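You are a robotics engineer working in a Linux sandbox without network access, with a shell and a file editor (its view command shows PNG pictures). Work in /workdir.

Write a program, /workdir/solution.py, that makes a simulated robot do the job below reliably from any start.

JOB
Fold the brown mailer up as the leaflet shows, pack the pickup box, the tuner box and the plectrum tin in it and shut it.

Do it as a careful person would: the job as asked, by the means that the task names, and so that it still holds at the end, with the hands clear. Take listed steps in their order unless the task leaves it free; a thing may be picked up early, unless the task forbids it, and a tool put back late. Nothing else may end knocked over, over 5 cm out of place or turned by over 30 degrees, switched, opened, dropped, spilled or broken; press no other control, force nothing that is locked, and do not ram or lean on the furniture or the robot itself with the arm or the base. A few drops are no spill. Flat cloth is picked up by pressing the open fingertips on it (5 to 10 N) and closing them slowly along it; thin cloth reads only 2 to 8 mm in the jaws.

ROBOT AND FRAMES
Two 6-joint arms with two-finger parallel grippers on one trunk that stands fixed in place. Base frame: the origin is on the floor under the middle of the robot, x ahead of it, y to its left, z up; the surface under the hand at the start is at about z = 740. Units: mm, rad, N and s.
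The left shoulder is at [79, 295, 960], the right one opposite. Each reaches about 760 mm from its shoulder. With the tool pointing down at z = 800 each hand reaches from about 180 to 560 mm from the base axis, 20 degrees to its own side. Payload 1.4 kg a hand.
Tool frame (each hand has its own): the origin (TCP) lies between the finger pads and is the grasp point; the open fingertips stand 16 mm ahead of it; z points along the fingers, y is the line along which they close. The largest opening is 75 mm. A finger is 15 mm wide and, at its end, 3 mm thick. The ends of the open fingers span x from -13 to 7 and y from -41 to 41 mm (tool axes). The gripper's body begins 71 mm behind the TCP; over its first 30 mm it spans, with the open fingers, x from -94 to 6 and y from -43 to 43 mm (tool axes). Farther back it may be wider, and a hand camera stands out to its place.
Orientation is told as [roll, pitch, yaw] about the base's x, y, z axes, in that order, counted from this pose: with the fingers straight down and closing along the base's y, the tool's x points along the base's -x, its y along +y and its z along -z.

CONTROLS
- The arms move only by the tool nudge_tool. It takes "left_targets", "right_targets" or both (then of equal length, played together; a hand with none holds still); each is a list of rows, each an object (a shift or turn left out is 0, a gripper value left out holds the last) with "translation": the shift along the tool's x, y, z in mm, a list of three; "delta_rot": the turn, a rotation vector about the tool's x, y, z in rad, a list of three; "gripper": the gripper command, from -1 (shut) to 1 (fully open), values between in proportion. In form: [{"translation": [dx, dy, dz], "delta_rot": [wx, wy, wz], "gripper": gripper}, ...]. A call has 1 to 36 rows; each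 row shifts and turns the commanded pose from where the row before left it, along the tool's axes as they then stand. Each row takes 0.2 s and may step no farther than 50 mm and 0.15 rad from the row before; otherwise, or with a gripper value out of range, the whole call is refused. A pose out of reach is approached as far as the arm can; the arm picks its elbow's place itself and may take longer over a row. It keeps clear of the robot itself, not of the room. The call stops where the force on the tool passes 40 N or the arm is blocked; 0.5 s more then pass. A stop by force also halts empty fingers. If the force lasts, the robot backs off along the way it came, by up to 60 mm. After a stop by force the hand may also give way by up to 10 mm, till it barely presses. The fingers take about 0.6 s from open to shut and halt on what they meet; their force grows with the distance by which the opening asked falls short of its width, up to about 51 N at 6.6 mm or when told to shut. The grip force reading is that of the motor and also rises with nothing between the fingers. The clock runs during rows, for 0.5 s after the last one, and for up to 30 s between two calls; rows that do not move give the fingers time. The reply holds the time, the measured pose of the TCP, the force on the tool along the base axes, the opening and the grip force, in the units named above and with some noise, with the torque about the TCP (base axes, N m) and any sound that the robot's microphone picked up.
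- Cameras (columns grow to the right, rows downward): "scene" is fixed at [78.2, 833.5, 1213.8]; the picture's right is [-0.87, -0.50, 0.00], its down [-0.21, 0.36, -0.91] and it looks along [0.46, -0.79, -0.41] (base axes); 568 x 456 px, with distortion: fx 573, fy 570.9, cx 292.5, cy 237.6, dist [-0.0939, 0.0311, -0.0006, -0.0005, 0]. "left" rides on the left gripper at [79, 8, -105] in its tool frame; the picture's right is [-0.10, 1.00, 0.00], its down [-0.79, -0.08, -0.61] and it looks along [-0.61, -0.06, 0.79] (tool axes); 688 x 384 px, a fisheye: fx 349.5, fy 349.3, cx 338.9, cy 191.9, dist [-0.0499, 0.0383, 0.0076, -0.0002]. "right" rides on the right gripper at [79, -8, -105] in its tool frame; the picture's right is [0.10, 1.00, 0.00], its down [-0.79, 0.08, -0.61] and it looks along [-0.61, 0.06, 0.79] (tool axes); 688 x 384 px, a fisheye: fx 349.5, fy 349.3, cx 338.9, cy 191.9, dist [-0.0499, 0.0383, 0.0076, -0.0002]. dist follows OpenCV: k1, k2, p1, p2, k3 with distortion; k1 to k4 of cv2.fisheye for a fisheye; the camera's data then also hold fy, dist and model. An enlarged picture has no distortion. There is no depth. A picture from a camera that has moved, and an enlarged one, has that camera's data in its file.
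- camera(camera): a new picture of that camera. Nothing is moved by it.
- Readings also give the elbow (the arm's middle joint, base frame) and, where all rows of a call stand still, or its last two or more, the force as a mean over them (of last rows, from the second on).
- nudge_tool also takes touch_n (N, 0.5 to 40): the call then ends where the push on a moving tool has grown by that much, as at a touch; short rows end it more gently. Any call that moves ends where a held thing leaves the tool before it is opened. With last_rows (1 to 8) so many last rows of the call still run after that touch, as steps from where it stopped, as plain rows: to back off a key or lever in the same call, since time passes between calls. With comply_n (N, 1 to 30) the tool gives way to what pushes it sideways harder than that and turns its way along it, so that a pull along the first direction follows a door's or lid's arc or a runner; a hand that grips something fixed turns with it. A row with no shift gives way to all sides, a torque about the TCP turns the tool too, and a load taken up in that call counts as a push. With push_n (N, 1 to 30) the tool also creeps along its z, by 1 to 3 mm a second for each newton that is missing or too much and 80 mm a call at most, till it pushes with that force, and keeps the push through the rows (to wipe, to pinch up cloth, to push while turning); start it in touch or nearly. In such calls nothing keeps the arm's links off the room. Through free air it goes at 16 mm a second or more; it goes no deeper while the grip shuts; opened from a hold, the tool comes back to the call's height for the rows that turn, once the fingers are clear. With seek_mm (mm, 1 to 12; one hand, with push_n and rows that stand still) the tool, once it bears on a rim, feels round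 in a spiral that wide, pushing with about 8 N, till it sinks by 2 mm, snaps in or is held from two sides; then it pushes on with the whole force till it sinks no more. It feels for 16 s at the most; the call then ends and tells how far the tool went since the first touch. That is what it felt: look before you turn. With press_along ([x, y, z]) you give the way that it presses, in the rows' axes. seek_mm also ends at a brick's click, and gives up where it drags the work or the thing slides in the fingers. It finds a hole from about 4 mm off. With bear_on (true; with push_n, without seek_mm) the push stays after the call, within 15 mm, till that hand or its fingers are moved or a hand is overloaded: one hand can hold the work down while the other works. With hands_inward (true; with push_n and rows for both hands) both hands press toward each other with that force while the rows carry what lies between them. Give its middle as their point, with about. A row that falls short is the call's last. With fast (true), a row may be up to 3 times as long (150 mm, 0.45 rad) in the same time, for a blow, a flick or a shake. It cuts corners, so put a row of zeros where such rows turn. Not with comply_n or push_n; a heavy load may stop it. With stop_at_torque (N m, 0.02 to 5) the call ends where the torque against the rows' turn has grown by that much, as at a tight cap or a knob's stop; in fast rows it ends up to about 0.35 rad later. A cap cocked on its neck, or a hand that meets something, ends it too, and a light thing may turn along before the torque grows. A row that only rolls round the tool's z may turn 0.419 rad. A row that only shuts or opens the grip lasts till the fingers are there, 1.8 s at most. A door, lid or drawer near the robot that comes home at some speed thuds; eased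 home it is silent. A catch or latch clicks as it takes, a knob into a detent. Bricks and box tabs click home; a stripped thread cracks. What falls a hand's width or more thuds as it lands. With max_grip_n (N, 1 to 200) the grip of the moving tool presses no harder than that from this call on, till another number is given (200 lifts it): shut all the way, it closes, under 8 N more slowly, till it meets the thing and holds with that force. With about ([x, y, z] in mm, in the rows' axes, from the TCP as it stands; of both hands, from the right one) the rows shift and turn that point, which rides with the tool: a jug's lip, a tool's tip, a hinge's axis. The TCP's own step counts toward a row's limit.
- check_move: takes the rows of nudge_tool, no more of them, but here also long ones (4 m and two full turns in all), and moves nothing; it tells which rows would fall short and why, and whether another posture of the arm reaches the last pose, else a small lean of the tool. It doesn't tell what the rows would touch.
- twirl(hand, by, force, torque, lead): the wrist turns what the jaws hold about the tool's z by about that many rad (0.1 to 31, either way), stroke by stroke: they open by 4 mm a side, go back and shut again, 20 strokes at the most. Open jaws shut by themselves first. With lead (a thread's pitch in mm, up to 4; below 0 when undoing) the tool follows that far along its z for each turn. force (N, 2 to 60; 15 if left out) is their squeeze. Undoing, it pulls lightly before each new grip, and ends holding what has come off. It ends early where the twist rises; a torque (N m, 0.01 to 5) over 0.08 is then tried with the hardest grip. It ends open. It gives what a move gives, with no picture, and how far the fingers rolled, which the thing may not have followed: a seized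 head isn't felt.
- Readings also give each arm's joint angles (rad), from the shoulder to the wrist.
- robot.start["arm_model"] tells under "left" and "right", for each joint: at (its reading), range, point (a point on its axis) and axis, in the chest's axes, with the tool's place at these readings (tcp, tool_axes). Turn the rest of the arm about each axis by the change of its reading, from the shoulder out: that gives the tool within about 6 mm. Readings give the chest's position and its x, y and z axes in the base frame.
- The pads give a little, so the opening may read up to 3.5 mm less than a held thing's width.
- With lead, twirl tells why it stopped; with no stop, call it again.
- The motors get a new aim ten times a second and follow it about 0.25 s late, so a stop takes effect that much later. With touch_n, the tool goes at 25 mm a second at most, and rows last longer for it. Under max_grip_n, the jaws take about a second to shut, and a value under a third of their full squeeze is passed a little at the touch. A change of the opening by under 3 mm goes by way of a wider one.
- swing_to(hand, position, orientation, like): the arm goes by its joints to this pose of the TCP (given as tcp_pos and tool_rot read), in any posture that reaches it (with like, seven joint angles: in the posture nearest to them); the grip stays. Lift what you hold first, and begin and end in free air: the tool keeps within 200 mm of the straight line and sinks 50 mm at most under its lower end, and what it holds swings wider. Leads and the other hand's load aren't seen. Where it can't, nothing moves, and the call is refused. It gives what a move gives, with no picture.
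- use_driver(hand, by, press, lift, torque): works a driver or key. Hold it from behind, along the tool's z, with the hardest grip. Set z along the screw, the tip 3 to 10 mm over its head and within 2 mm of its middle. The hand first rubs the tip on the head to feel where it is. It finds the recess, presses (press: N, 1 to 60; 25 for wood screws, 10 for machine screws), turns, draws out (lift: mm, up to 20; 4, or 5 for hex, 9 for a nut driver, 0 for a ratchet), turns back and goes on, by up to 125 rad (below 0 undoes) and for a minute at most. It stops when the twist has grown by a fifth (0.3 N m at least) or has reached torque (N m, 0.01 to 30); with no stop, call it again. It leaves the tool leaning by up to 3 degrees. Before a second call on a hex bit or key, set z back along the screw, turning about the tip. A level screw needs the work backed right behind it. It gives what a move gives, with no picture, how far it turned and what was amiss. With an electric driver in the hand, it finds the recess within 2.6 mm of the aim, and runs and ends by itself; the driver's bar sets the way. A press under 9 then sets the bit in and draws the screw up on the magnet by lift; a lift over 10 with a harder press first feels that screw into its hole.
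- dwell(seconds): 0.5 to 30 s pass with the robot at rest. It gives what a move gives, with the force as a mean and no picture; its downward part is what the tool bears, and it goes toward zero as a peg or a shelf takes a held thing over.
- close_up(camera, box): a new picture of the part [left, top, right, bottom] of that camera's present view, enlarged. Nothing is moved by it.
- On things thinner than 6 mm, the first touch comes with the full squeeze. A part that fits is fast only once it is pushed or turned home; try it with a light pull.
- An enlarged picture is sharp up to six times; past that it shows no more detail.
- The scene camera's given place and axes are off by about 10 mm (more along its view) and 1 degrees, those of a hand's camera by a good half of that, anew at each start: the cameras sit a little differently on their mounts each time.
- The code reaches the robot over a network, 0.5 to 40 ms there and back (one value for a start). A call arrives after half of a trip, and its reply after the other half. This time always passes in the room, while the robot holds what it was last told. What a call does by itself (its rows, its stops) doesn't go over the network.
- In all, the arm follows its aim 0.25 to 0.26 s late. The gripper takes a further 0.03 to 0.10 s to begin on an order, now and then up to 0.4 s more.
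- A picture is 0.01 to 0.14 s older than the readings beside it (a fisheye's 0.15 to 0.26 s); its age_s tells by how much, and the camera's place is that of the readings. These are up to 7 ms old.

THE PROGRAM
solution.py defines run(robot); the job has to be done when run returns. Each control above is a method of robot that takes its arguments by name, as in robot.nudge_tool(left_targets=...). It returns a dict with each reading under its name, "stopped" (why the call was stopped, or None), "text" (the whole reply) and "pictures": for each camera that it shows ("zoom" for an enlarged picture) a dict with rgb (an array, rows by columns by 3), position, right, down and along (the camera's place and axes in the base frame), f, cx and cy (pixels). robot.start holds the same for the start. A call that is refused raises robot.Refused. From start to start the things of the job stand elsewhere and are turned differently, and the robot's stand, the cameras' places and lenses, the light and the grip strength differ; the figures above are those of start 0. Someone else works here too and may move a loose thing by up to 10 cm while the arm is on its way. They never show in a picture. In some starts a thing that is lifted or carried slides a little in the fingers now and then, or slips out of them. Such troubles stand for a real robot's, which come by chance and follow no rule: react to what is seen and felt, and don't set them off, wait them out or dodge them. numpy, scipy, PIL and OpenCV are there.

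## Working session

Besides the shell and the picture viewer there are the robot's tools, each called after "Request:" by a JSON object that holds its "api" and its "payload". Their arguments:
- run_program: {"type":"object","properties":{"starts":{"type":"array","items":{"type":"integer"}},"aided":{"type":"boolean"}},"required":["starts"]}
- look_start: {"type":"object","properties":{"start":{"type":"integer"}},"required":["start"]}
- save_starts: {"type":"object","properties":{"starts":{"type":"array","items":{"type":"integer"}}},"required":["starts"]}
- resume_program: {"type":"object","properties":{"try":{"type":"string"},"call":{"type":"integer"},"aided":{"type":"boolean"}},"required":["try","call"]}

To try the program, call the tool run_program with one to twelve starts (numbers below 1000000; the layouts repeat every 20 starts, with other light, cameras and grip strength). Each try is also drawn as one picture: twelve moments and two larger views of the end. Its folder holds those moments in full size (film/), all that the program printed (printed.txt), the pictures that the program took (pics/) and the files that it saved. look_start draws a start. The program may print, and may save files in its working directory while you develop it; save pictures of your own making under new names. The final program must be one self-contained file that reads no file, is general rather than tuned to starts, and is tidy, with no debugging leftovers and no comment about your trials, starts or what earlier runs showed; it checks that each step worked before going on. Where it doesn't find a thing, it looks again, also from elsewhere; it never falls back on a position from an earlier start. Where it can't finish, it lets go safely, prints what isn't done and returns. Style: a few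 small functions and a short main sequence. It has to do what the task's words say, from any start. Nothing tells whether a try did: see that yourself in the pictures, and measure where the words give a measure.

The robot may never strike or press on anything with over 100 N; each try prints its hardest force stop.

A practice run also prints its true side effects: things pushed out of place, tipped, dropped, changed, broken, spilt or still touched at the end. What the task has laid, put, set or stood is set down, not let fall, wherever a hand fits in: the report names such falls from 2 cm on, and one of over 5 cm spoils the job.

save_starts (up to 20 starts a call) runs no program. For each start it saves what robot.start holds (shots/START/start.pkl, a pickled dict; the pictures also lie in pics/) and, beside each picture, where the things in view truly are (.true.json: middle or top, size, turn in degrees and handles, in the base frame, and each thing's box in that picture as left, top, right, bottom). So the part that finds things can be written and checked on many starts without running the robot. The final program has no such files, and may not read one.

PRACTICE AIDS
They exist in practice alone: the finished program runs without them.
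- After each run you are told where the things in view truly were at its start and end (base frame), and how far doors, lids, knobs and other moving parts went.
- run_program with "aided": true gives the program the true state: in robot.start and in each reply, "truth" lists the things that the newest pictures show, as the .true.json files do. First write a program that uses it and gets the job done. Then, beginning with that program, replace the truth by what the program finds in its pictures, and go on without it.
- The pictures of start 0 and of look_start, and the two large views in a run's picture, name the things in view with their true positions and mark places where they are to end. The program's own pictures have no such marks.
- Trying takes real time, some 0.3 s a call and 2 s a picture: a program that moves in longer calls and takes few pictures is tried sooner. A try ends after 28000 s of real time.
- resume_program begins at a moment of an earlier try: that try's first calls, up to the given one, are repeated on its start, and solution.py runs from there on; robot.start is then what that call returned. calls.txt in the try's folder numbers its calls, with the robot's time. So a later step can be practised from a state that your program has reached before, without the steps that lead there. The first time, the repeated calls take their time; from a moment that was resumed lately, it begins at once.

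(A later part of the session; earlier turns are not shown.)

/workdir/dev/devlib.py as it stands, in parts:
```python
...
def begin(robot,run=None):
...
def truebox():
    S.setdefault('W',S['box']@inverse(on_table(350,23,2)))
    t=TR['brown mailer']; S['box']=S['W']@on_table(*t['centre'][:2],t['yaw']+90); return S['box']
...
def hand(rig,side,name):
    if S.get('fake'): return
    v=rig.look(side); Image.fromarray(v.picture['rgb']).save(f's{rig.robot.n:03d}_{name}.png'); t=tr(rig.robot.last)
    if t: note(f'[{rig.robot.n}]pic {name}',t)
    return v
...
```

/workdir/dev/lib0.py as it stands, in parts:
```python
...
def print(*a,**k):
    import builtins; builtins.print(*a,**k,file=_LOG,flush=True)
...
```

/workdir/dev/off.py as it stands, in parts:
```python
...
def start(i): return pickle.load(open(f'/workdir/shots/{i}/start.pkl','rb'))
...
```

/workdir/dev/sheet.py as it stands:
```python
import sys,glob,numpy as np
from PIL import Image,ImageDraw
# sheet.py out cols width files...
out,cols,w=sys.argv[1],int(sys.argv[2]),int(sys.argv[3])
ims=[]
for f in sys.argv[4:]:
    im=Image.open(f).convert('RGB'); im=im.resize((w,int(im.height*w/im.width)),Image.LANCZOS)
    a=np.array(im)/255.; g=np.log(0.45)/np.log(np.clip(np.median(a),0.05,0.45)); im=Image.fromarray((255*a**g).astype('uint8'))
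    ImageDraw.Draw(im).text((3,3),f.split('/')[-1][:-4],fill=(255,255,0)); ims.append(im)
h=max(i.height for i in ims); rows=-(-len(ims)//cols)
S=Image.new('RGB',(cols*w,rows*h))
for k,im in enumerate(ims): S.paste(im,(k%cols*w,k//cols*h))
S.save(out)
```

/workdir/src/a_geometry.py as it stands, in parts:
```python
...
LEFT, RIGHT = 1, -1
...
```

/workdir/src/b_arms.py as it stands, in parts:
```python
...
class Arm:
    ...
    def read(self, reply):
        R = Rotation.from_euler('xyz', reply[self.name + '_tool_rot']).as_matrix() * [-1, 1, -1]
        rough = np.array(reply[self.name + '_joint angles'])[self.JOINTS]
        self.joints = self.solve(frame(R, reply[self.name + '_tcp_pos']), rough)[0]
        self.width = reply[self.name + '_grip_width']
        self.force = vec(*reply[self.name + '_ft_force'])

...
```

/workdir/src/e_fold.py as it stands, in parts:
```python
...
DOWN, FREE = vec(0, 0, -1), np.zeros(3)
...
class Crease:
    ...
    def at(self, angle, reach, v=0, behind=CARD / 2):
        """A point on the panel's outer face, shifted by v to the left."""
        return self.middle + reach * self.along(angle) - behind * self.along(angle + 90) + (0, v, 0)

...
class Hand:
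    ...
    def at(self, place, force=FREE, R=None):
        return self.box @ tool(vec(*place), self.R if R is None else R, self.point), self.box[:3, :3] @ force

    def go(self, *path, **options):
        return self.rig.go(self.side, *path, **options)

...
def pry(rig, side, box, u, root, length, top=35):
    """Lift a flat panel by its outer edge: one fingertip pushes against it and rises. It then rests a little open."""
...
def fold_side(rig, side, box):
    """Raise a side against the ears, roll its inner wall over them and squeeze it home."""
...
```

```bash
cd /workdir && cat src/e_fold.py dev/devlib.py dev/e17.py dev/mk.sh dev/last.sh dev/fake.py
```

```text
# ---------------------------------------------------------------- folding

CARD = 3.0
DOWN, FREE = vec(0, 0, -1), np.zeros(3)


def leaning(side, inward=0, ahead=0, camera=(-1, 0, 0)):
    """Tool axes (box axes) for a hand on one side, its fingers slanting inward and toward the lid."""
    return pointing(vec(np.tan(np.radians(ahead)), -side * np.tan(np.radians(inward)), -1), vec(*camera) * (1, side, 1))


def lowest_tip(R, opening):
    """The corner of the fingertips that is nearest to the table."""
    corners = vec(*[(x, y * (opening / 2 + 2), 16) for x in (-7, 3) for y in (-1, 1)])
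    heights = corners @ R[2]
    return corners[heights < heights.min() + .5].mean(0)


def lowest_pad(R, opening):
    """The lowest point of the edge that ends the lower finger's pad."""
    corners = vec(*[(x, y * opening / 2, 16) for x in (-7, 3) for y in (-1, 1)])
    heights = corners @ R[2]
    return corners[heights < heights.min() + .5].mean(0)


class Crease:
    """A hinge in the box's axes: its middle, the way that its panel runs when unfolded, and the way that it rises."""

    def __init__(self, middle, flat, rising=(0, 0, 1)):
        self.middle, self.flat, self.rising = vec(*middle), vec(*flat), vec(*rising)

    def along(self, angle):
        return self.flat * cos(angle) + self.rising * sin(angle)

    def at(self, angle, reach, v=0, behind=CARD / 2):
        """A point on the panel's outer face, shifted by v to the left."""
        return self.middle + reach * self.along(angle) - behind * self.along(angle + 90) + (0, v, 0)

    def force(self, angle, onward):
        return onward * self.along(angle + 90)

    def turned(self, box, angle):
        """The move of the room that turns the panel by an angle."""
        return box @ hinge(self.middle, np.cross(self.flat, self.rising), angle) @ inverse(box)


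FRONT, BACK = Crease((-51.5, 0, 1.5), (-1, 0, 0)), Crease((51.5, 0, 1.5), (1, 0, 0))


class Hand:
    """A hand that works on the box with one point of its fingers, in the box's axes."""

    def __init__(self, rig, side, box, R, point=TIP):
        self.rig, self.side, self.box, self.R, self.point = rig, side, box, R, vec(*point)

    def at(self, place, force=FREE, R=None):
        return self.box @ tool(vec(*place), self.R if R is None else R, self.point), self.box[:3, :3] @ force

    def go(self, *path, **options):
        return self.rig.go(self.side, *path, **options)

    @property
    def place(self):
        return apply(inverse(self.box) @ self.rig[self.side].pose, self.point)


def hold_down(rig, side, box, place, inward=25, ahead=0, opening=0, force=20):
    """Press the fingertips on the card, so that the other hand can work on it."""
    R = leaning(side, inward, ahead, (0, 1, 0))
    hand, upright = Hand(rig, side, box, R, lowest_tip(R, opening)), leaning(side, inward, min(ahead, 15), (0, 1, 0))
    hand.go((*hand.at((*place, 100), R=upright), opening), hand.at((*place, 30)), hand.at((*place, 12)))
    hand.go(hand.at((*place, CARD - 1)), force * DOWN, step=10, tag='hold')
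    return hand


def let_up(hand, height=100):
    """Take a pressing hand straight off the card."""
    place = apply(inverse(hand.box) @ hand.rig[hand.side].goal, hand.point)
    hand.go(FREE, hand.at(place + (0, 0, 12)), step=10)
    hand.go(hand.at(place + (0, 0, 30)), hand.at(place + (0, 0, height), R=leaning(hand.side, 25, 10, (0, 1, 0))))


def carry(rig, side, moves, **options):
    """Take the hand through moves of the room, each counted from where the hand is now."""
    start = rig[side].goal
    return rig.go(side, *[move @ start for move in moves], **options)


def pry(rig, side, box, u, root, length, top=35):
    """Lift a flat panel by its outer edge: one fingertip pushes against it and rises. It then rests a little open."""
    R, inward = leaning(side, 45), vec(0, -side, 0)
    hand, crease = Hand(rig, side, box, R, lowest_pad(R, 24)), Crease((u, side * root, CARD / 2), -inward)
    edge = vec(u, side * (root + length), 0)
    start = edge - 6 * inward
    hand.go((*hand.at(start + (0, 0, 70)), 24), hand.at(start + (0, 0, 10)))
    peek(rig, side)
    hand.go(hand.at(start), 5 * DOWN, step=8)
    hand.go(hand.at(edge, 5 * DOWN + 4 * inward), hand.at(edge, 4 * DOWN + 9 * inward), step=5)
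    hand.go(*[hand.at(crease.at(angle, length, behind=0), 8 * inward) for angle in np.linspace(0, top, 4)], step=6, tag='pried')
    hand.go(FREE, hand.at(crease.at(top, length, 25 * side)), hand.at(start + (0, 0, 6)), step=15, tag='let')
    return hand, crease


def pinch_wing(rig, side, box):
    """Pry one of the lid's wings up and take hold of it."""
    holder = hold_down(rig, -side, box, (150, -side * 50), ahead=10, opening=20, force=22)
    hand, crease = pry(rig, side, box, 177, 77.1, 58.4)
    hand.go(hand.at((177, side * 117, 6)), hand.at(crease.at(45, 38)), step=8)
    hand.point = TIP
    hand.go((*hand.at(crease.at(45, 38, behind=0)), 0), step=3, rest=2, tag='pinch')
    let_up(holder, 60)


def start_walls(rig, side, box):
    """With a wing in the hand, bend the front and the back wall so far that a finger fits under each."""
    holder = hold_down(rig, -side, box, (-72, -side * 40), opening=20, force=18)
    carry(rig, side, [FRONT.turned(box, -angle) for angle in (10, 20, 30, 40, 28, 16)], step=20, tag='front')
    let_up(holder, 60)
    carry(rig, side, [FRONT.turned(box, angle) for angle in (8, 16)], step=20)
    holder = hold_down(rig, -side, box, (-25, -side * 30), opening=20)
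    carry(rig, side, [BACK.turned(box, angle) for angle in (15, 30, 45, 58, 70, 58, 43, 28)], step=20, tag='back')
    let_up(holder, 60)


def fold_back(rig, side, box):
    """Let the wing go and push the back wall far over, so that it springs back to upright."""
    holder = hold_down(rig, -side, box, (-31, 0), inward=20, ahead=44)
    rig.go(side, 20, rig[side].goal @ frame(p=(0, 0, -40)), step=15)
    hand = Hand(rig, side, box, leaning(side, 45), (4, 0, 16))
    hand.go((*hand.at(BACK.at(32, 130, side * 185)), 0), hand.at(BACK.at(20, 122, side * 160)), hand.at(BACK.at(21, 122, side * 110)), step=25)
    hand.go(*[hand.at(BACK.at(angle, reach, side * v), BACK.force(angle, force)) for angle, reach, v, force in (
        (35, 118, 90, .5), (50, 108, 72, 1), (65, 90, 66, 1.3), (80, 68, 66, 2), (95, 56, 66, 2.5), (110, 55, 66, 3),
        (125, 55, 66, 3.5), (142, 55, 66, 6))], step=12, rest=3, tag='back')
    hand.go(*[hand.at(BACK.at(angle, 55, side * 66)) for angle in (135, 110, 85, 60)], hand.at(BACK.at(60, 55, side * 190) + (0, 0, 50)), step=20, tag='off')
    let_up(holder)


def fold_front(rig, side, box):
    """Hook a finger under the front wall's edge and push the wall far over."""
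    R = leaning(side, 30, 20, (0, 1, 0))
    hand = Hand(rig, side, box, R)

    def at(angle, reach, opening, v, force=FREE):
        hand.point = lowest_pad(R, opening)
        return *hand.at(FRONT.at(angle, reach, side * v), force), opening

    hand.go((*hand.at((-90, side * 110, 110)), 60), at(30, 85, 60, 45), at(4, 76, 60, 45))
    peek(rig, side)
    hand.go(at(4, 63, 60, 45, vec(4, 0, 0)), at(12, 61, 60, 45, vec(5, 0, 1)), at(25, 58, 55, 45, vec(5, 0, 1)),
            at(45, 55, 45, 48, vec(4, 0, 1)), step=8, tag='a45')
    shot(rig,'fold',(-40,0,50),130)
    hand.go(*[at(angle, 53, 24, v, FRONT.force(angle, force)) for angle, v, force in ((70, 55, 2.5), (95, 62, 2.5), (120, 66, 3), (142, 66, 5))],
            step=12, rest=3, tag='front')
    shot(rig,'fold',(-40,0,50),130)
    hand.go(at(135, 55, 24, 66), at(110, 58, 24, 66), at(85, 60, 30, 66), at(68, 62, 30, 66), at(68, 110, 30, 66), step=20, tag='off')


def fold_ear(rig, side, box, wall):
    """Push an ear round till it points into the box. The wall gives way to the push, first inward, then outward."""
    def ear(tilt):
        return Crease(wall.at(tilt, 32, side * 85, 0), (0, side, 0), wall.along(tilt + 90))

    hand = Hand(rig, side, box, leaning(side, 33, 12, (-.25, -1, 0)) if wall is FRONT else leaning(side, 35, 0, (-.1, -1, 0)))
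    hand.go((*hand.at(ear(66).at(0, 85, behind=22) + (0, 0, 50)), 0), hand.at(ear(66).at(0, 60, behind=22) + (0, 0, 15)),
            hand.at(ear(66).at(0, 33, behind=20) + (0, 0, 8)), step=30)
    peek(rig, side)
    for angle, tilt, force in ((10, 78, 1), (40, 80, 1.5), (70, 78, 1.7), (100, 70, 2), (125, 60, 2.5), (142, 54, 3.5)):
        hand.go(hand.at(ear(tilt).at(angle, 33, behind=4), ear(tilt).force(angle, force)), step=10, tag=f'e{angle}')
    hand.go(*[hand.at(ear(tilt).at(angle, 34, behind=4)) for angle, tilt in ((130, 58), (100, 62), (70, 62), (55, 62))],
            hand.at(ear(62).at(55, 34, side * 60, 4) + (0, 0, 30)), step=20, tag='off')


def fold_side(rig, side, box):
    """Raise a side against the ears, roll its inner wall over them and squeeze it home."""
    pry(rig, side, box, -26, 160, 69, 42)
    shot(rig,'pried',(0,side*150,30),110)
    outer = Crease((-22, side * 88, 1.5), (0, side, 0))
    hand = Hand(rig, side, box, leaning(side, 45), (0, 0, 16))
    hand.go((*hand.at((-22, side * 240, 5)), 0), hand.at((-22, side * 215, 7)), hand.at((-22, side * 178, 24), vec(0, -side, 1)), step=12, tag='under')
    hand.go(*[hand.at(outer.at(angle, 60, behind=4), outer.force(angle, 1.5), leaning(side, 45, ahead)) for angle, ahead in ((40, 10), (60, 20))], step=12, tag='s60')
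    shot(rig,'s60',(0,side*100,50),110)
    hand.go(*[hand.at(outer.at(angle, 60, behind=4), outer.force(angle, force), leaning(side, 40, 28)) for angle, force in ((75, 2), (90, 3))], step=12, tag='s90')
    shot(rig,'s90',(0,side*80,60),110)
    inner = Crease((-8, side * 85, 71), (0, 0, 1), (0, -side, 0))
    R = leaning(side, 0, 28)

    def at(angle, opening, force, inward=0):
        hand.R = leaning(side, inward, 28)
        hand.point = vec(-2, -side * opening / 2, 16)
        return *hand.at(inner.at(angle, 48, behind=5), inner.force(angle, force)), opening

    for waypoint in ((0, 0, 1.5, 35), (30, 30, 1.5, 20), (60, 60, 2, 5), (90, 68, 2), (110, 62, 2), (130, 48, 2), (150, 34, 2), (165, 22, 2), (178, 12, 0)):
        hand.go(at(*waypoint), step=10, tag=f'r{waypoint[0]}')
        if waypoint[0] in (60, 110, 150): shot(rig,'roll',(0,side*70,60),100)
    hand.go(at(180, 4, 0), step=5, rest=3, tag='squeeze')
    shot(rig,'squeeze',(0,side*70,60),100)
    hand.point = TIP
    hand.go(30, hand.at((-45, side * 85, 110)), step=20, tag='off')
    shot(rig,'side',(0,0,50),130)
# ---------------------------------------------------------------- DEV
import pickle, builtins, os
from PIL import Image
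np.set_printoptions(precision=1,suppress=True,linewidth=200)
_LOG=open('log.txt','w')
def note(*a): builtins.print(*[f'{x:.1f}' if isinstance(x,float) else x for x in a],file=_LOG,flush=True)
QUIET=[0]; TR={}; S={}; FAR=[]
def far(*a): FAR.append(a)
def short(k): return ''.join(w[0] for w in k.split())
def tr(r):
    T={t['name'].replace('brown mailer ',''):t for t in r.get('truth',[])}; TR.update(T)
    out=[]
    for k,t in T.items():
        if 'now' in t and abs(t['now']-S.get(('ang',k),0))>1.5: S['ang',k]=t['now']; out.append(f"{short(k)}={t['now']:.0f}")
        if k in('brown mailer','pickup box','tuner box','plectrum tin'):
            s=f"{short(k)}@{t['centre'][0]:.0f},{t['centre'][1]:.0f},{t['centre'][2]:.0f},{t['yaw']+90:.0f},{t['tilt']}"
            if s!=S.get(('pos',k)): S['pos',k]=s; out.append(s)
    return ' '.join(out)
class Spy:
    def __init__(s,robot): s._r=robot; s.start=robot.start; s.Refused=robot.Refused; s.n=0
    def __getattr__(s,k):
        def f(**kw):
            r=s.last=getattr(s._r,k)(**kw); s.n+=1; return r
        return f
_move=Rig.move
def move(s,paths,tag='',**k):
    ok=_move(s,paths,**k); r=s.reply; f=lambda a:','.join(f'{x:.0f}' for x in a); B=S.get('box',np.eye(4))
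    t=tr(r); snd=[l for l in r['text'].split('\n') if 'sound' in l or 'heard' in l]
    if tag or (t and not QUIET[0]) or not ok or snd:
        note(f'[{s.robot.n}]{tag}',*[f"{NAME[h][0]}:{f(apply(inverse(B)@s[h].pose,TIP))} e{f(B[:3,:3].T@(s[h].pose-s[h].goal)[:3,3])} F{f(B[:3,:3].T@s[h].force)} w{s[h].width:.0f}" for h in paths],*snd,t)
    if FAR: note('   FAR',len(FAR),*max(FAR,key=lambda a:a[2])); FAR.clear()
    if not ok: note('   STOP',r['stopped'],[l for l in r['text'].split('\n') if not l.startswith(('left_','right_','chest','time_s')) and 'joints allow' not in l])
    S['hist'][s.robot.n]=dict(arms={h:(a.errors,a.aim,a.opening,a.sent,a.push) for h,a in s.arms.items()},S={k:v for k,v in S.items() if k!='hist'},TR=dict(TR),t=r['time_s'])
    pickle.dump(S['hist'],open('hist.pkl','wb'))
    return ok
Rig.move=move
def begin(robot,run=None):
    rig=Rig(Spy(robot)); S['hist']={}
    if run:
        H=pickle.load(open(f'/workdir/runs/{run}/hist.pkl','rb')); n=max(k for k in H if H[k]['t']<=robot.start['time_s']+.3); h=H[n]
        for sd,a in rig.arms.items(): v=h['arms'][sd]; a.errors,a.aim,a.opening,a.sent,a.push=v if len(v)>3 else (*v,v[1],np.zeros(3))
        S.update(h['S']); TR.update(h['TR']); rig.robot.n=n; S['hist']={k:v for k,v in H.items() if k<=n}; note('resumed',n)
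    else:
        S['scene']=robot.start['pictures']['scene']; tr(robot.start)
        S['box']=calibrate(rig); t=TR.get('brown mailer')
        if t: S['W']=S['box']@inverse(on_table(*t['centre'][:2],t['yaw']+90))
        rig.go(LEFT,75,tag='calibrated')
    return rig
def truebox():
    S.setdefault('W',S['box']@inverse(on_table(350,23,2)))
    t=TR['brown mailer']; S['box']=S['W']@on_table(*t['centre'][:2],t['yaw']+90); return S['box']
def shot(rig,name,X=(0,0,50),half=170):
    if S.get('fake'): return
    v=View(S['scene']); X=apply(S['box'],X); c=v.pixels(X); h=half*v.picture['f']/apply(inverse(v.pose),X)[2]; H,W=v.light.shape
    r=rig.robot.close_up(camera='scene',box=[int(x) for x in(max(0,c[0]-h*1.25),max(0,c[1]-h),min(W,c[0]+h*1.25),min(H,c[1]+h))])
    im=r['pictures']['zoom']['rgb']; im=np.clip((im/255.)**.8*255*1.15,0,255).astype('u1')
    Image.fromarray(im).save(f's{rig.robot.n:03d}_{name}.png'); t=tr(r)
    if t: note(f'[{rig.robot.n}]pic {name}',t)
    return View(r['pictures']['zoom'])
def hand(rig,side,name):
    if S.get('fake'): return
    v=rig.look(side); Image.fromarray(v.picture['rgb']).save(f's{rig.robot.n:03d}_{name}.png'); t=tr(rig.robot.last)
    if t: note(f'[{rig.robot.n}]pic {name}',t)
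    return v
def now(name):
    t=TR.get(name); return t['now'] if t else np.nan
def peek(rig,side):
    if not S.get('fake'): rig.look(side); tr(rig.robot.last)
def tipshot(rig,side,name,c=None,half=22):
    if S.get('fake'): return
    if c is None:
        v=rig.look(side); c=v.pixels(apply(rig[side].pose,S['tip']))
    r=rig.robot.close_up(camera=NAME[side],box=[int(x) for x in(c[0]-half*1.8,c[1]-half,c[0]+half*1.8,c[1]+half)]); tr(r)
    Image.fromarray(r['pictures']['zoom']['rgb']).save(f's{rig.robot.n:03d}_{name}.png'); return c
def canreach(rig,side,T):
    """ask the controller about a straight move from the present aim"""
    a=rig[side]; q,miss=a.joints_for(T)
    if miss>2: return f'ik{miss:.0f}'
    step=inverse(a.chain(a.sent)[0])@a.chain(q)[0]
    t=rig.robot.check_move(**{NAME[side]+'_targets':[{'translation':step[:3,3].tolist(),'delta_rot':rotvec(step[:3,:3]).tolist()}]})['text']
    import re
    m=re.search(r'row \d+: ([^\n;.]*)',t)
    return m.group(1)[-28:] if m else 'ok'
def run(robot):
    rig=begin(robot,'039_start4'); B=truebox(); s=RIGHT
    H=Hand(rig,-s,B,leaning(-s,40,0,(0,1,0))); H.point=lowest_tip(H.R,0)
    rig.go(s,B@tool(vec(-50,s*170,120),leaning(s,30,0)))
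    let_up(H)
    H=hold_down(rig,-s,B,(-35,-s*34),inward=25)
    fold_ear(rig,s,B,FRONT); B=truebox()
    fold_ear(rig,s,B,BACK)
    shot(rig,'ears',(0,0,50),130); B=truebox()
    fold_side(rig,s,B)
#!/bin/bash
cd /workdir; cat src/[a-y]_*.py dev/devlib.py dev/$1.py > solution.py; python3 -m py_compile solution.py
#!/bin/bash
# last.sh cols width glob [n-th last]
cd /workdir; d=$(ls -d runs/*|sort -V|tail -${4:-1}|head -1); echo $d; cat $d/log.txt 2>/dev/null| cut -c1-200|tail -${TAIL:-200}; python3 dev/sheet.py /tmp/g.png $1 $2 $(ls -v $d/$3)
"""fake.py run call : dry run of solution.py with perfect arms from a resumed state"""
import sys,pickle,os,numpy as np
run,call=sys.argv[1],int(sys.argv[2]); os.makedirs('/tmp/fk',exist_ok=True); os.chdir('/tmp/fk')
G={}; exec(compile(open('/workdir/solution.py').read(),'solution.py','exec'),G)
H=pickle.load(open(f'/workdir/runs/{run}/hist.pkl','rb')); h=H[call]
st=pickle.load(open(f"/workdir/shots/{int(run.split('start')[1])%20}/start.pkl",'rb'))
class Fake:
    Refused=ValueError
    def __init__(s):
        s.arms={sd:G['Arm'](sd,st) for sd in(1,-1)}; s.t=h['t']
        for sd,a in s.arms.items(): v=h['arms'][sd]; a.joints=v[3] if len(v)>3 else v[1]; a.width=v[2]
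        s.start={**st,**s.reply()}
    def reply(s):
        r={'stopped':None,'text':'','time_s':s.t}
        for a in s.arms.values():
            T=a.chain(a.joints)[0]; n=a.name; q=np.zeros(7); q[a.JOINTS]=a.joints
            r.update({n+'_tcp_pos':T[:3,3],n+'_tool_rot':G['Rotation'].from_matrix(T[:3,:3]*[-1,1,-1]).as_euler('xyz'),n+'_joint angles':q,n+'_grip_width':a.width,n+'_ft_force':[0,0,0],n+'_grasp_force':0})
        return r
    def dwell(s,seconds): return s.reply()
    def nudge_tool(s,**k):
        for a in s.arms.values():
            for row in k.get(a.name+'_targets',[]):
                t,w=np.array(row['translation']),np.array(row.get('delta_rot',[0,0,0]))
                assert np.linalg.norm(t)<=50 and np.linalg.norm(w)<=.15,row
                a.joints=a.solve(a.chain(a.joints)[0]@G['offset'](np.r_[t,w]),a.joints)[0]
                if 'gripper' in row: a.width=(row['gripper']+1)*37.5
        s.t+=1; return s.reply()
G['S']['fake']=1
try: G['run'](Fake())
finally:
    L=open('log.txt').read().split('\n')
    for i,l in enumerate(L):
        if 'FAR' in l: print(L[i-1][:50],l)
    print('dry run done',L[-2][:30])
```

Request:
{"api": "resume_program", "payload": {"try": "039_start4", "call": 101, "aided": true}}

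```text
start 4: the program ran to its end; ended at 229 s after 52 calls; force stops 0; side effects: parts mailer is still touched; picture: runs/040_start4/film.png
truly, at the start (base frame, mm): brown mailer middle [350.0, 23.0, 741.0], turned -88.0 degrees; pickup box middle [485.0, 279.0, 749.0], turned 94.0 degrees; brown mailer inside top [354.0, 23.0, 743.0], turned -88.0 degrees; tuner box middle [460.0, -209.0, 748.0], turned -97.0 degrees; plectrum tin middle [578.0, -170.0, 748.0], turned 2.0 degrees; brown mailer right inner wall middle [355.0, -173.0, 741.0], turned to -0.0 degrees (shut 90.0, open 0.0); brown mailer right wall top middle [354.0, -137.0, 741.0], turned to -0.0 degrees (shut 90.0, open 0.0); brown mailer right outer wall middle [353.0, -99.0, 741.0], turned to -0.0 degrees (shut 90.0, open 0.0); red plug middle [383.0, -325.0, 747.0], turned -90.0 degrees; brown mailer right front ear middle [269.0, -87.0, 741.0], turned to -0.0 degrees (shut 90.0, open 0.0); brown mailer right back ear middle [437.0, -82.0, 741.0], turned to 0.0 degrees (shut 90.0, open 0.0); brown mailer left front ear middle [263.0, 128.0, 741.0], turned to -0.0 degrees (shut 90.0, open 0.0); red patch lead middle [284.0, -355.0, 743.0]; brown mailer front wall middle [265.0, 21.0, 741.0], turned to 0.0 degrees (shut 90.0, open 0.0); red plug middle [383.0, -385.0, 747.0], turned -90.0 degrees; brown mailer left outer wall middle [346.0, 146.0, 741.0], turned to -0.0 degrees (shut 90.0, open 0.0)
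truly, at the end (base frame, mm): brown mailer middle [388.0, 46.0, 741.0], turned -88.0 degrees; pickup box middle [485.0, 279.0, 749.0], turned 94.0 degrees; brown mailer inside top [392.0, 46.0, 743.0], turned -88.0 degrees; tuner box middle [460.0, -209.0, 748.0], turned -98.0 degrees; plectrum tin middle [578.0, -170.0, 748.0], turned 2.0 degrees; brown mailer front wall middle [325.0, 44.0, 773.0], turned to 71.1 degrees (shut 90.0, open 0.0); brown mailer left front ear middle [322.0, 152.0, 772.0], turned to -1.3 degrees (shut 90.0, open 0.0); brown mailer left outer wall middle [384.0, 169.0, 742.0], turned to 0.1 degrees (shut 90.0, open 0.0); brown mailer back wall middle [451.0, 48.0, 773.0], turned to 69.4 degrees (shut 90.0, open 0.0); brown mailer left back ear middle [447.0, 156.0, 772.0], turned to -0.8 degrees (shut 90.0, open 0.0); brown mailer left wall top middle [382.0, 206.0, 742.0], turned to -0.1 degrees (shut 90.0, open 0.0); brown mailer right front ear middle [329.0, -63.0, 772.0], turned to -1.3 degrees (shut 90.0, open 0.0); brown mailer lid middle [480.0, 49.0, 852.0], turned to 0.4 degrees (shut 90.0, open 0.0); brown mailer right outer wall middle [392.0, -76.0, 742.0], turned to 0.0 degrees (shut 90.0, open 0.0); brown mailer left inner wall middle [381.0, 242.0, 742.0], turned to -0.1 degrees (shut 90.0, open 0.0); brown mailer left lid wing middle [477.0, 151.0, 852.0], turned to 0.3 degrees (shut 90.0, open 0.0)
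truly, parts that move: brown mailer right inner wall turns from 90 (shut) to 0 (open) degrees: -0 at the start, -0 to -0 on the way, -0 at the end; brown mailer right wall top turns from 90 (shut) to 0 (open) degrees: -0 at the start, -0.1 to -0 on the way, -0.1 at the end; brown mailer right outer wall turns from 90 (shut) to 0 (open) degrees: -0 at the start, -0 to 0.2 on the way, 0 at the end; brown mailer right front ear turns from 90 (shut) to 0 (open) degrees: -0 at the start, -1.9 to -0 on the way, -1.3 at the end; brown mailer right back ear turns from 90 (shut) to 0 (open) degrees: 0 at the start, -0.9 to 0 on the way, -0.9 at the end; brown mailer left front ear turns from 90 (shut) to 0 (open) degrees: -0 at the start, -1.9 to 0.9 on the way, -1.3 at the end; brown mailer front wall turns from 90 (shut) to 0 (open) degrees: 0 at the start, 0 to 135.4 on the way, 71.1 at the end; brown mailer left outer wall turns from 90 (shut) to 0 (open) degrees: -0 at the start, -0 to 0.7 on the way, 0.1 at the end
```

```bash
cd /workdir && dev/last.sh 3 420 's[0-9]*.png'
```

```text
runs/040_start4
resumed 99
[100] r:-112,-166,182 e-63,4,62 F3,-0,-1 w24 bm@387,47,741,2,0 fw=71
[101] l:14,14,12 e-2,1,-4 F1,1,-1 w0 bm@387,46,741,2,0
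[104]hold l:-36,33,4 e-1,2,1 F-1,-0,24 w0 
[107]e10 r:-133,-105,109 e-77,13,75 F-2,-0,-1 w0 
[108]e40 r:-112,-97,116 e-73,15,79 F-2,-0,-0 w0 
[109]e70 r:-108,-85,119 e-79,14,80 F-2,-1,0 w0 
[110]e100 r:-117,-66,123 e-86,16,80 F-1,-1,1 w0 
[111]e125 r:-136,-55,120 e-92,14,76 F2,0,0 w0 
[112]e142 r:-153,-50,112 e-100,10,70 F2,2,-0 w0 
[113]off r:-128,-157,141 e-84,10,69 F0,1,-1 w0 
[116]e10 r:-33,-103,105 e-89,14,72 F1,-0,-0 w0 
[117]e40 r:-53,-95,112 e-92,17,75 F1,0,-1 w0 
[118]e70 r:-60,-81,117 e-89,18,78 F3,0,-2 w0 
[119]e100 r:-53,-63,125 e-84,19,81 F-1,-0,0 w0 
[120]e125 r:-37,-51,125 e-79,18,81 F-1,-1,1 w0 
[121]e142 r:-22,-45,120 e-74,16,79 F-2,-1,1 w0 
[122]off r:-40,-155,141 e-83,12,69 F-1,1,-0 w0 
[128]pried r:-115,-170,142 e-86,31,84 F1,-0,0 w24 
[129]let r:-108,-213,86 e-80,13,71 F-1,-1,1 w24 
[131]under r:-102,-161,100 e-79,16,75 F1,-1,-1 w0 bm@388,46,741,2,0
[132]s60 r:-105,-106,131 e-82,15,79 F2,0,0 w0 
[134]s90 r:-107,-71,144 e-85,20,82 F-2,-3,-1 w0 
[136]r0 r:-93,-75,197 e-83,13,78 F-0,-1,-3 w0 
[137]r30 r:-96,-66,186 e-85,12,77 F-1,-1,-1 w30 
[138]r60 r:-98,-65,168 e-88,10,73 F-1,-2,-1 w60 
[140]r90 r:-101,-65,146 e-91,6,71 F3,1,-0 w68 
[141]r110 r:-101,-69,129 e-91,0,71 F-1,-2,0 w62 
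[143]r130 r:-102,-71,115 e-92,-2,72 F-0,0,-0 w48 
[144]r150 r:-100,-77,103 e-90,-3,72 F0,0,1 w34 
[146]r165 r:-100,-83,95 e-90,-4,71 F-0,1,-0 w22 
[147]r178 r:-95,-73,98 e-85,10,76 F-1,-1,-0 w12 
[148]squeeze r:-95,-72,98 e-85,9,76 F1,-1,-1 w5 
[150]off r:-128,-79,185 e-83,5,75 F1,2,0 w30 
```

View /tmp/g.png

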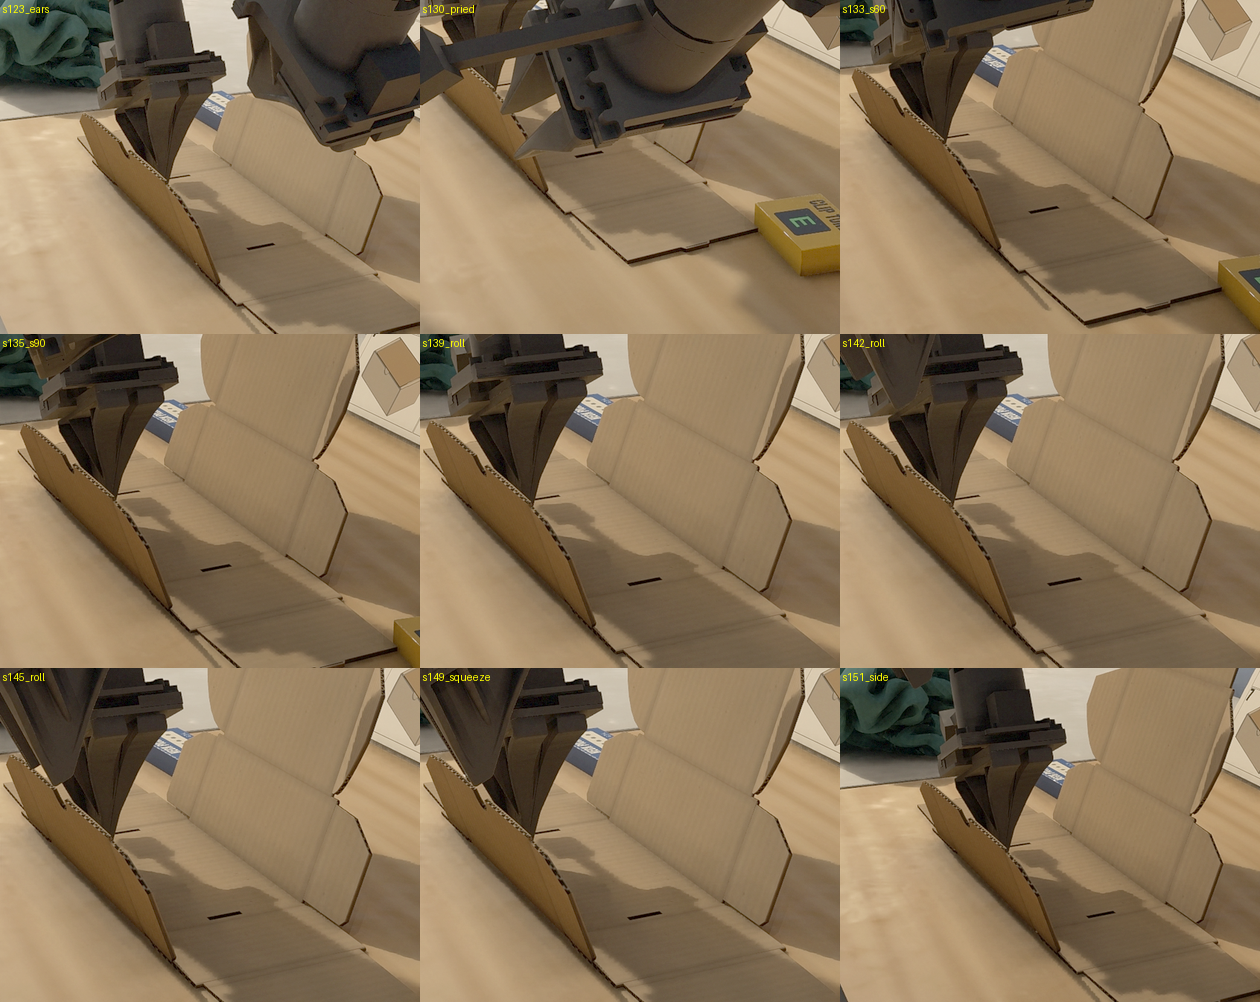

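```bash
cd /workdir && tail -8 runs/039_start4/calls.txt | cut -c1-150; python3 - <<'E'
import pickle
H=pickle.load(open('runs/039_start4/hist.pkl','rb'))
print([(k,v['t']) for k,v in H.items() if k>85])
E
sed -n 95,104p runs/039_start4/calls.txt | cut -c1-120; sed -n 95,104p runs/040_start4/calls.txt | cut -c1-120; cat runs/039_start4/log.txt | cut -c1-160
```

```text
116 182.2 s nudge_tool
117 183.2 s nudge_tool
118 184.1 s nudge_tool
119 185.1 s nudge_tool
120 186.0 s nudge_tool
121 186.1 s close_up
122 188.6 s nudge_tool
123 188.7 s close_up
[(87, 139.3), (88, 140.5), (89, 142.2), (90, 144.2), (91, 145.0), (93, 146.8), (94, 148.6), (95, 153.0), (97, 156.2), (99, 159.9), (101, 162.5), (102, 165.9), (103, 169.2), (105, 170.4), (106, 171.5), (107, 172.5), (108, 173.4), (109, 174.4), (110, 175.3), (112, 177.8), (113, 179.8), (115, 181.1), (116, 182.2), (117, 183.2), (118, 184.1), (119, 185.1), (120, 186.0), (122, 188.6)]
95 153.0 s nudge_tool
96 153.0 s camera
97 156.2 s nudge_tool
98 156.2 s close_up
99 159.9 s nudge_tool
100 159.9 s close_up
101 162.5 s nudge_tool
102 165.9 s nudge_tool
103 169.2 s nudge_tool
104 169.2 s camera
95 153.0 s nudge_tool
96 153.0 s camera
97 155.7 s nudge_tool
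98 155.7 s close_up
99 159.4 s nudge_tool
100 159.4 s close_up
101 162.0 s nudge_tool
102 165.4 s nudge_tool
103 167.2 s nudge_tool
104 168.6 s nudge_tool
resumed 87
[88] r:5,-219,119 e5,1,-1 F3,-0,-2 w0 bm@386,47,741,1,0
[91]up l:-30,-3,106 e1,-0,3 F-1,-0,-1 w0 
[94]hold l:17,15,5 e-1,3,1 F-1,1,22 w0 
[97]a45 r:-71,-44,47 e-1,1,-1 F-4,0,-2 w45 bm@387,47,741,2,0 fw=45
[99]front r:-6,-63,40 e-6,0,-1 F-4,0,3 w24 bm@388,46,741,2,0 tb@460,-209,748,-8,0 bw=69 rfe=-2 fw=135 lfe=-2
[101]off r:-79,-64,110 e1,-1,1 F1,0,-2 w30 fw=71
[103] r:-76,-119,33 e1,-2,2 F-0,-1,1 w0 rfe=2
[105]e10 r:-56,-119,37 e0,-2,-0 F-2,1,-1 w0 rfe=12 fw=83
[106]e40 r:-40,-116,37 e-3,-3,-2 F-4,-1,0 w0 rfe=23 fw=94
[107]e70 r:-42,-106,35 e-14,-6,-5 F-4,-2,-1 w0 fw=96
[108]e100 r:-49,-89,37 e-18,-6,-8 F-1,-3,-2 w0 rfe=21
[109]e125 r:-56,-73,39 e-15,-3,-6 F-1,-2,2 w0 bm@388,47,741,2,0 rfe=23
[110]e142 r:-64,-67,39 e-15,-5,-5 F2,-3,1 w0 fw=94
[112]off r:-40,-168,67 e-0,-0,-2 F-0,1,-0 w0 bm@390,46,741,3,0 tb@464,-211,748,-14,0 rfe=8 fw=71
[115]e10 r:61,-116,39 e5,1,2 F3,-0,1 w0 rbe=20 bw=73 l=-2
[116]e40 r:42,-112,40 e6,0,2 F2,-1,-1 w0 rbe=46
[117]e70 r:26,-99,39 e-0,1,-2 F2,-1,-1 w0 rbe=77
[118]e100 r:31,-83,45 e1,1,0 F-0,-2,-0 w0 rbe=102 bw=66
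[119]e125 r:46,-69,50 e5,1,4 F-2,-1,-0 w0 rbe=123 bw=55
[120]e142 r:58,-62,48 e9,1,4 F-2,-1,-0 w0 rbe=134 bw=46
[122]off r:39,-166,67 e-0,2,-1 F3,1,-2 w0 bw=57 rbe=69
```

```bash
cd /workdir && python3 - <<'E'
import re
s=open('dev/devlib.py').read()
s=s.replace("def begin(robot,run=None):","def begin(robot,run=None,call=None):")
s=s.replace("n=max(k for k in H if H[k]['t']<=robot.start['time_s']+.3); h=H[n]","n=max(k for k in H if k<=call); h=H[n]")
s=s.replace("rig.robot.n=n; S['hist']","rig.robot.n=call; S['hist']")
open('dev/devlib.py','w').write(s)
s=open('dev/e17.py').read().replace("'039_start4')","'039_start4',101)")
open('dev/e17.py','w').write(s)
E
dev/mk.sh e17 && python3 dev/fake.py 039_start4 101
```

```text
dry run done [141]off r:-45,-85,110 e-0,-0,
```

Request:
{"api": "resume_program", "payload": {"try": "039_start4", "call": 101, "aided": true}}

```text
start 4: the program ran to its end; ended at 229 s after 52 calls; force stops 1, the hardest at 40 N; side effects: parts mailer is still touched; picture: runs/041_start4/film.png
truly, at the start (base frame, mm): brown mailer middle [350.0, 23.0, 741.0], turned -88.0 degrees; pickup box middle [485.0, 279.0, 749.0], turned 94.0 degrees; brown mailer inside top [354.0, 23.0, 743.0], turned -88.0 degrees; tuner box middle [460.0, -209.0, 748.0], turned -97.0 degrees; plectrum tin middle [578.0, -170.0, 748.0], turned 2.0 degrees; brown mailer right inner wall middle [355.0, -173.0, 741.0], turned to -0.0 degrees (shut 90.0, open 0.0); brown mailer right wall top middle [354.0, -137.0, 741.0], turned to -0.0 degrees (shut 90.0, open 0.0); brown mailer right outer wall middle [353.0, -99.0, 741.0], turned to -0.0 degrees (shut 90.0, open 0.0); red plug middle [383.0, -325.0, 747.0], turned -90.0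 degrees; brown mailer right front ear middle [269.0, -87.0, 741.0], turned to -0.0 degrees (shut 90.0, open 0.0); brown mailer right back ear middle [437.0, -82.0, 741.0], turned to 0.0 degrees (shut 90.0, open 0.0); brown mailer left front ear middle [263.0, 128.0, 741.0], turned to -0.0 degrees (shut 90.0, open 0.0); red patch lead middle [284.0, -355.0, 743.0]; brown mailer front wall middle [265.0, 21.0, 741.0], turned to 0.0 degrees (shut 90.0, open 0.0); red plug middle [383.0, -385.0, 747.0], turned -90.0 degrees; brown mailer left outer wall middle [346.0, 146.0, 741.0], turned to -0.0 degrees (shut 90.0, open 0.0)
truly, at the end (base frame, mm): brown mailer middle [388.0, 52.0, 741.0], turned -89.0 degrees; pickup box middle [485.0, 279.0, 749.0], turned 94.0 degrees; brown mailer inside top [392.0, 52.0, 743.0], turned -89.0 degrees; tuner box middle [460.0, -209.0, 748.0], turned -98.0 degrees; plectrum tin middle [578.0, -170.0, 748.0], turned 2.0 degrees; brown mailer front wall middle [318.0, 51.0, 769.0], turned to 56.1 degrees (shut 90.0, open 0.0); brown mailer right front ear middle [339.0, -40.0, 781.0], turned to 74.6 degrees (shut 90.0, open 0.0); brown mailer left front ear middle [316.0, 158.0, 768.0], turned to -1.3 degrees (shut 90.0, open 0.0); brown mailer left outer wall middle [386.0, 175.0, 742.0], turned to 0.1 degrees (shut 90.0, open 0.0); brown mailer back wall middle [453.0, 53.0, 773.0], turned to 66.3 degrees (shut 90.0, open 0.0); brown mailer left back ear middle [451.0, 161.0, 771.0], turned to -0.9 degrees (shut 90.0, open 0.0); brown mailer right back ear middle [435.0, -39.0, 780.0], turned to 72.7 degrees (shut 90.0, open 0.0); brown mailer left wall top middle [385.0, 212.0, 742.0], turned to -0.1 degrees (shut 90.0, open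 0.0); brown mailer right outer wall middle [391.0, -70.0, 742.0], turned to 0.1 degrees (shut 90.0, open 0.0); brown mailer right lid wing middle [478.0, -45.0, 854.0], turned to 27.9 degrees (shut 90.0, open 0.0); brown mailer right wall top middle [392.0, -108.0, 742.0], turned to -0.1 degrees (shut 90.0, open 0.0)
truly, parts that move: brown mailer right inner wall turns from 90 (shut) to 0 (open) degrees: -0 at the start, -0 to -0 on the way, -0 at the end; brown mailer right wall top turns from 90 (shut) to 0 (open) degrees: -0 at the start, -0.1 to -0 on the way, -0.1 at the end; brown mailer right outer wall turns from 90 (shut) to 0 (open) degrees: -0 at the start, -0 to 0.1 on the way, 0.1 at the end; brown mailer right front ear turns from 90 (shut) to 0 (open) degrees: -0 at the start, -1.3 to 148.1 on the way, 74.6 at the end; brown mailer right back ear turns from 90 (shut) to 0 (open) degrees: 0 at the start, -0.9 to 144.1 on the way, 72.7 at the end; brown mailer left front ear turns from 90 (shut) to 0 (open) degrees: -0 at the start, -1.3 to -0 on the way, -1.3 at the end; brown mailer front wall turns from 90 (shut) to 0 (open) degrees: 0 at the start, 0 to 82.1 on the way, 56.1 at the end; brown mailer left outer wall turns from 90 (shut) to 0 (open) degrees: -0 at the start, -0 to 0.1 on the way, 0.1 at the end
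```

```bash
cd /workdir && dev/last.sh 3 420 's[0-9]*.png'
```

```text
runs/041_start4
resumed 101
[102] r:-49,-170,120 e1,-0,0 F-2,-0,-1 w30 bm@387,47,741,2,0
[103] l:15,13,12 e-1,1,-4 F1,0,-1 w0 bm@387,46,741,2,0
[106]hold l:-37,34,4 e-2,3,1 F-1,0,24 w0 
[109]e10 r:-56,-117,35 e1,1,2 F-3,0,0 w0 rfe=13 fw=80
[110]e40 r:-45,-113,36 e-5,-1,-0 F-4,-2,-1 w0 rfe=30 fw=82
[111]e70 r:-36,-103,37 e-6,-3,-2 F-2,-2,0 w0 bm@388,46,741,2,0 rfe=62
[112]e100 r:-35,-85,40 e-4,-2,-3 F1,-1,-1 w0 rfe=101 fw=70
[113]e125 r:-45,-68,45 e-3,1,1 F3,0,-1 w0 rfe=128 fw=57
[114]e142 r:-61,-61,40 e-9,-0,-1 F0,-1,2 w0 rfe=148 fw=50
[115]off r:-45,-168,70 e-1,-0,-1 F0,1,-1 w0 fw=55 rfe=75
[118]e10 r:56,-119,33 e-0,-1,-1 F1,1,-1 w0 rbe=11 bw=83
[119]e40 r:42,-115,35 e3,-2,-1 F3,-2,-2 w0 rbe=27 bw=88
[120]e70 r:34,-103,39 e5,-3,-0 F3,-2,-1 w0 rbe=56
[121]e100 r:36,-86,44 e5,-3,1 F-1,-3,0 w0 rbe=98 rlw=30 bw=80
[122]e125 r:49,-75,43 e6,-6,-1 F-1,-4,1 w0 rbe=124 rlw=50 bw=64
[123]e142 r:63,-69,39 e11,-8,-2 F-2,-4,1 w0 rbe=144 rlw=57 bw=52
[124]off r:42,-168,69 e-1,-1,-2 F0,-0,-1 w0 rbe=73 rlw=28 bw=66
[129] r:-26,-220,11 e0,0,0 F0,0,0 w24 
   STOP stopped in row 6 (right hand): the force on the tool passed its limit at 40 N (the readings are from after the stop); the commanded pose is now the measured one ['stops so far: 1, the hardest 
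[130]pried r:-33,-181,71 e-5,20,13 F1,-1,-2 w24 bm@388,52,741,1,0
[131]let r:-27,-226,16 e1,1,2 F-1,-0,0 w24 
[133]under r:-21,-175,27 e1,3,2 F-1,-0,-0 w0 
[134]s60 r:-21,-117,57 e1,4,5 F0,0,-2 w0 
[136]s90 r:-23,-81,70 e-1,10,8 F-1,-0,1 w0 
[138]r0 r:-12,-84,121 e-2,6,3 F-0,1,-2 w0 
[139]r30 r:-12,-74,110 e-2,5,1 F-2,-2,0 w31 
[140]r60 r:-15,-74,92 e-5,1,-3 F-2,-1,0 w60 
[142]r90 r:-17,-76,72 e-7,-5,-3 F-0,-2,0 w68 
[143]r110 r:-16,-78,60 e-6,-8,2 F-2,-2,1 w62 
[145]r130 r:-17,-81,39 e-7,-12,-4 F-0,0,1 w48 
[146]r150 r:-16,-87,27 e-6,-13,-4 F-0,0,-0 w34 
[148]r165 r:-15,-93,21 e-5,-13,-4 F-1,1,0 w22 
[149]r178 r:-12,-87,20 e-2,-2,-2 F0,2,-1 w11 rfe=77
[150]squeeze r:-12,-84,20 e-2,-2,-2 F-1,0,-0 w4 bm@388,52,742,1,0 rfe=82
[152]off r:-46,-87,107 e-1,-2,-3 F-0,-0,-1 w30 bm@388,52,741,1,0 rfe=75
```

View /tmp/g.png

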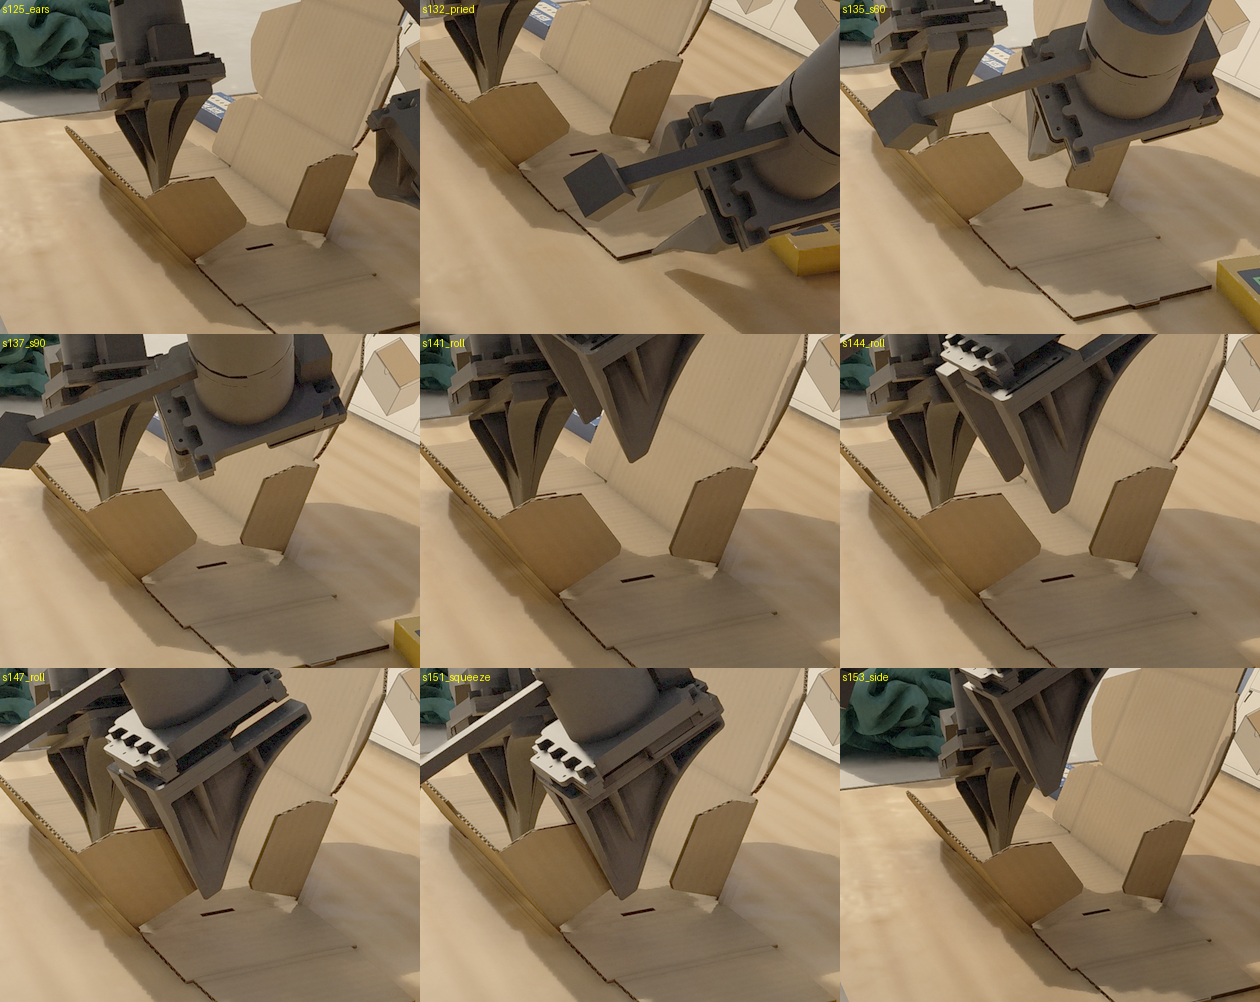

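```bash
cd /workdir && python3 - <<'E'
s=open('src/e_fold.py').read()
old=s[s.index("    hand.go(hand.at(start), 5 * DOWN, step=8)"):s.index("    hand.go(*[hand.at(crease.at(angle, length, behind=0), 8")]
new='''    hand.go(hand.at(start), 5 * DOWN, step=8, tag='down')
    for w in (hand.at(start, 2 * DOWN), hand.at(edge, 2 * DOWN + 1 * inward), hand.at(edge, 2 * DOWN + 3 * inward), hand.at(edge, 3 * DOWN + 5 * inward),
              hand.at(edge, 3 * DOWN + 7 * inward), hand.at(edge, 3 * DOWN + 8 * inward)):
        hand.go(w, step=1.5, tag='in')
'''
s=s.replace(old,new)
s=s.replace("pry(rig, side, box, -26, 160, 69, 42)","pry(rig, side, box, -26, 88, 141, 24)")
open('src/e_fold.py','w').write(s)
E
cat > dev/e18.py <<'E'
def run(robot):
    rig=begin(robot,'041_start4',125); B=truebox(); s=RIGHT
    fold_side(rig,s,B)
E
dev/mk.sh e18 && python3 dev/fake.py 041_start4 124
```

```text
dry run done [149]off r:-45,-85,110 e-0,-0,
```

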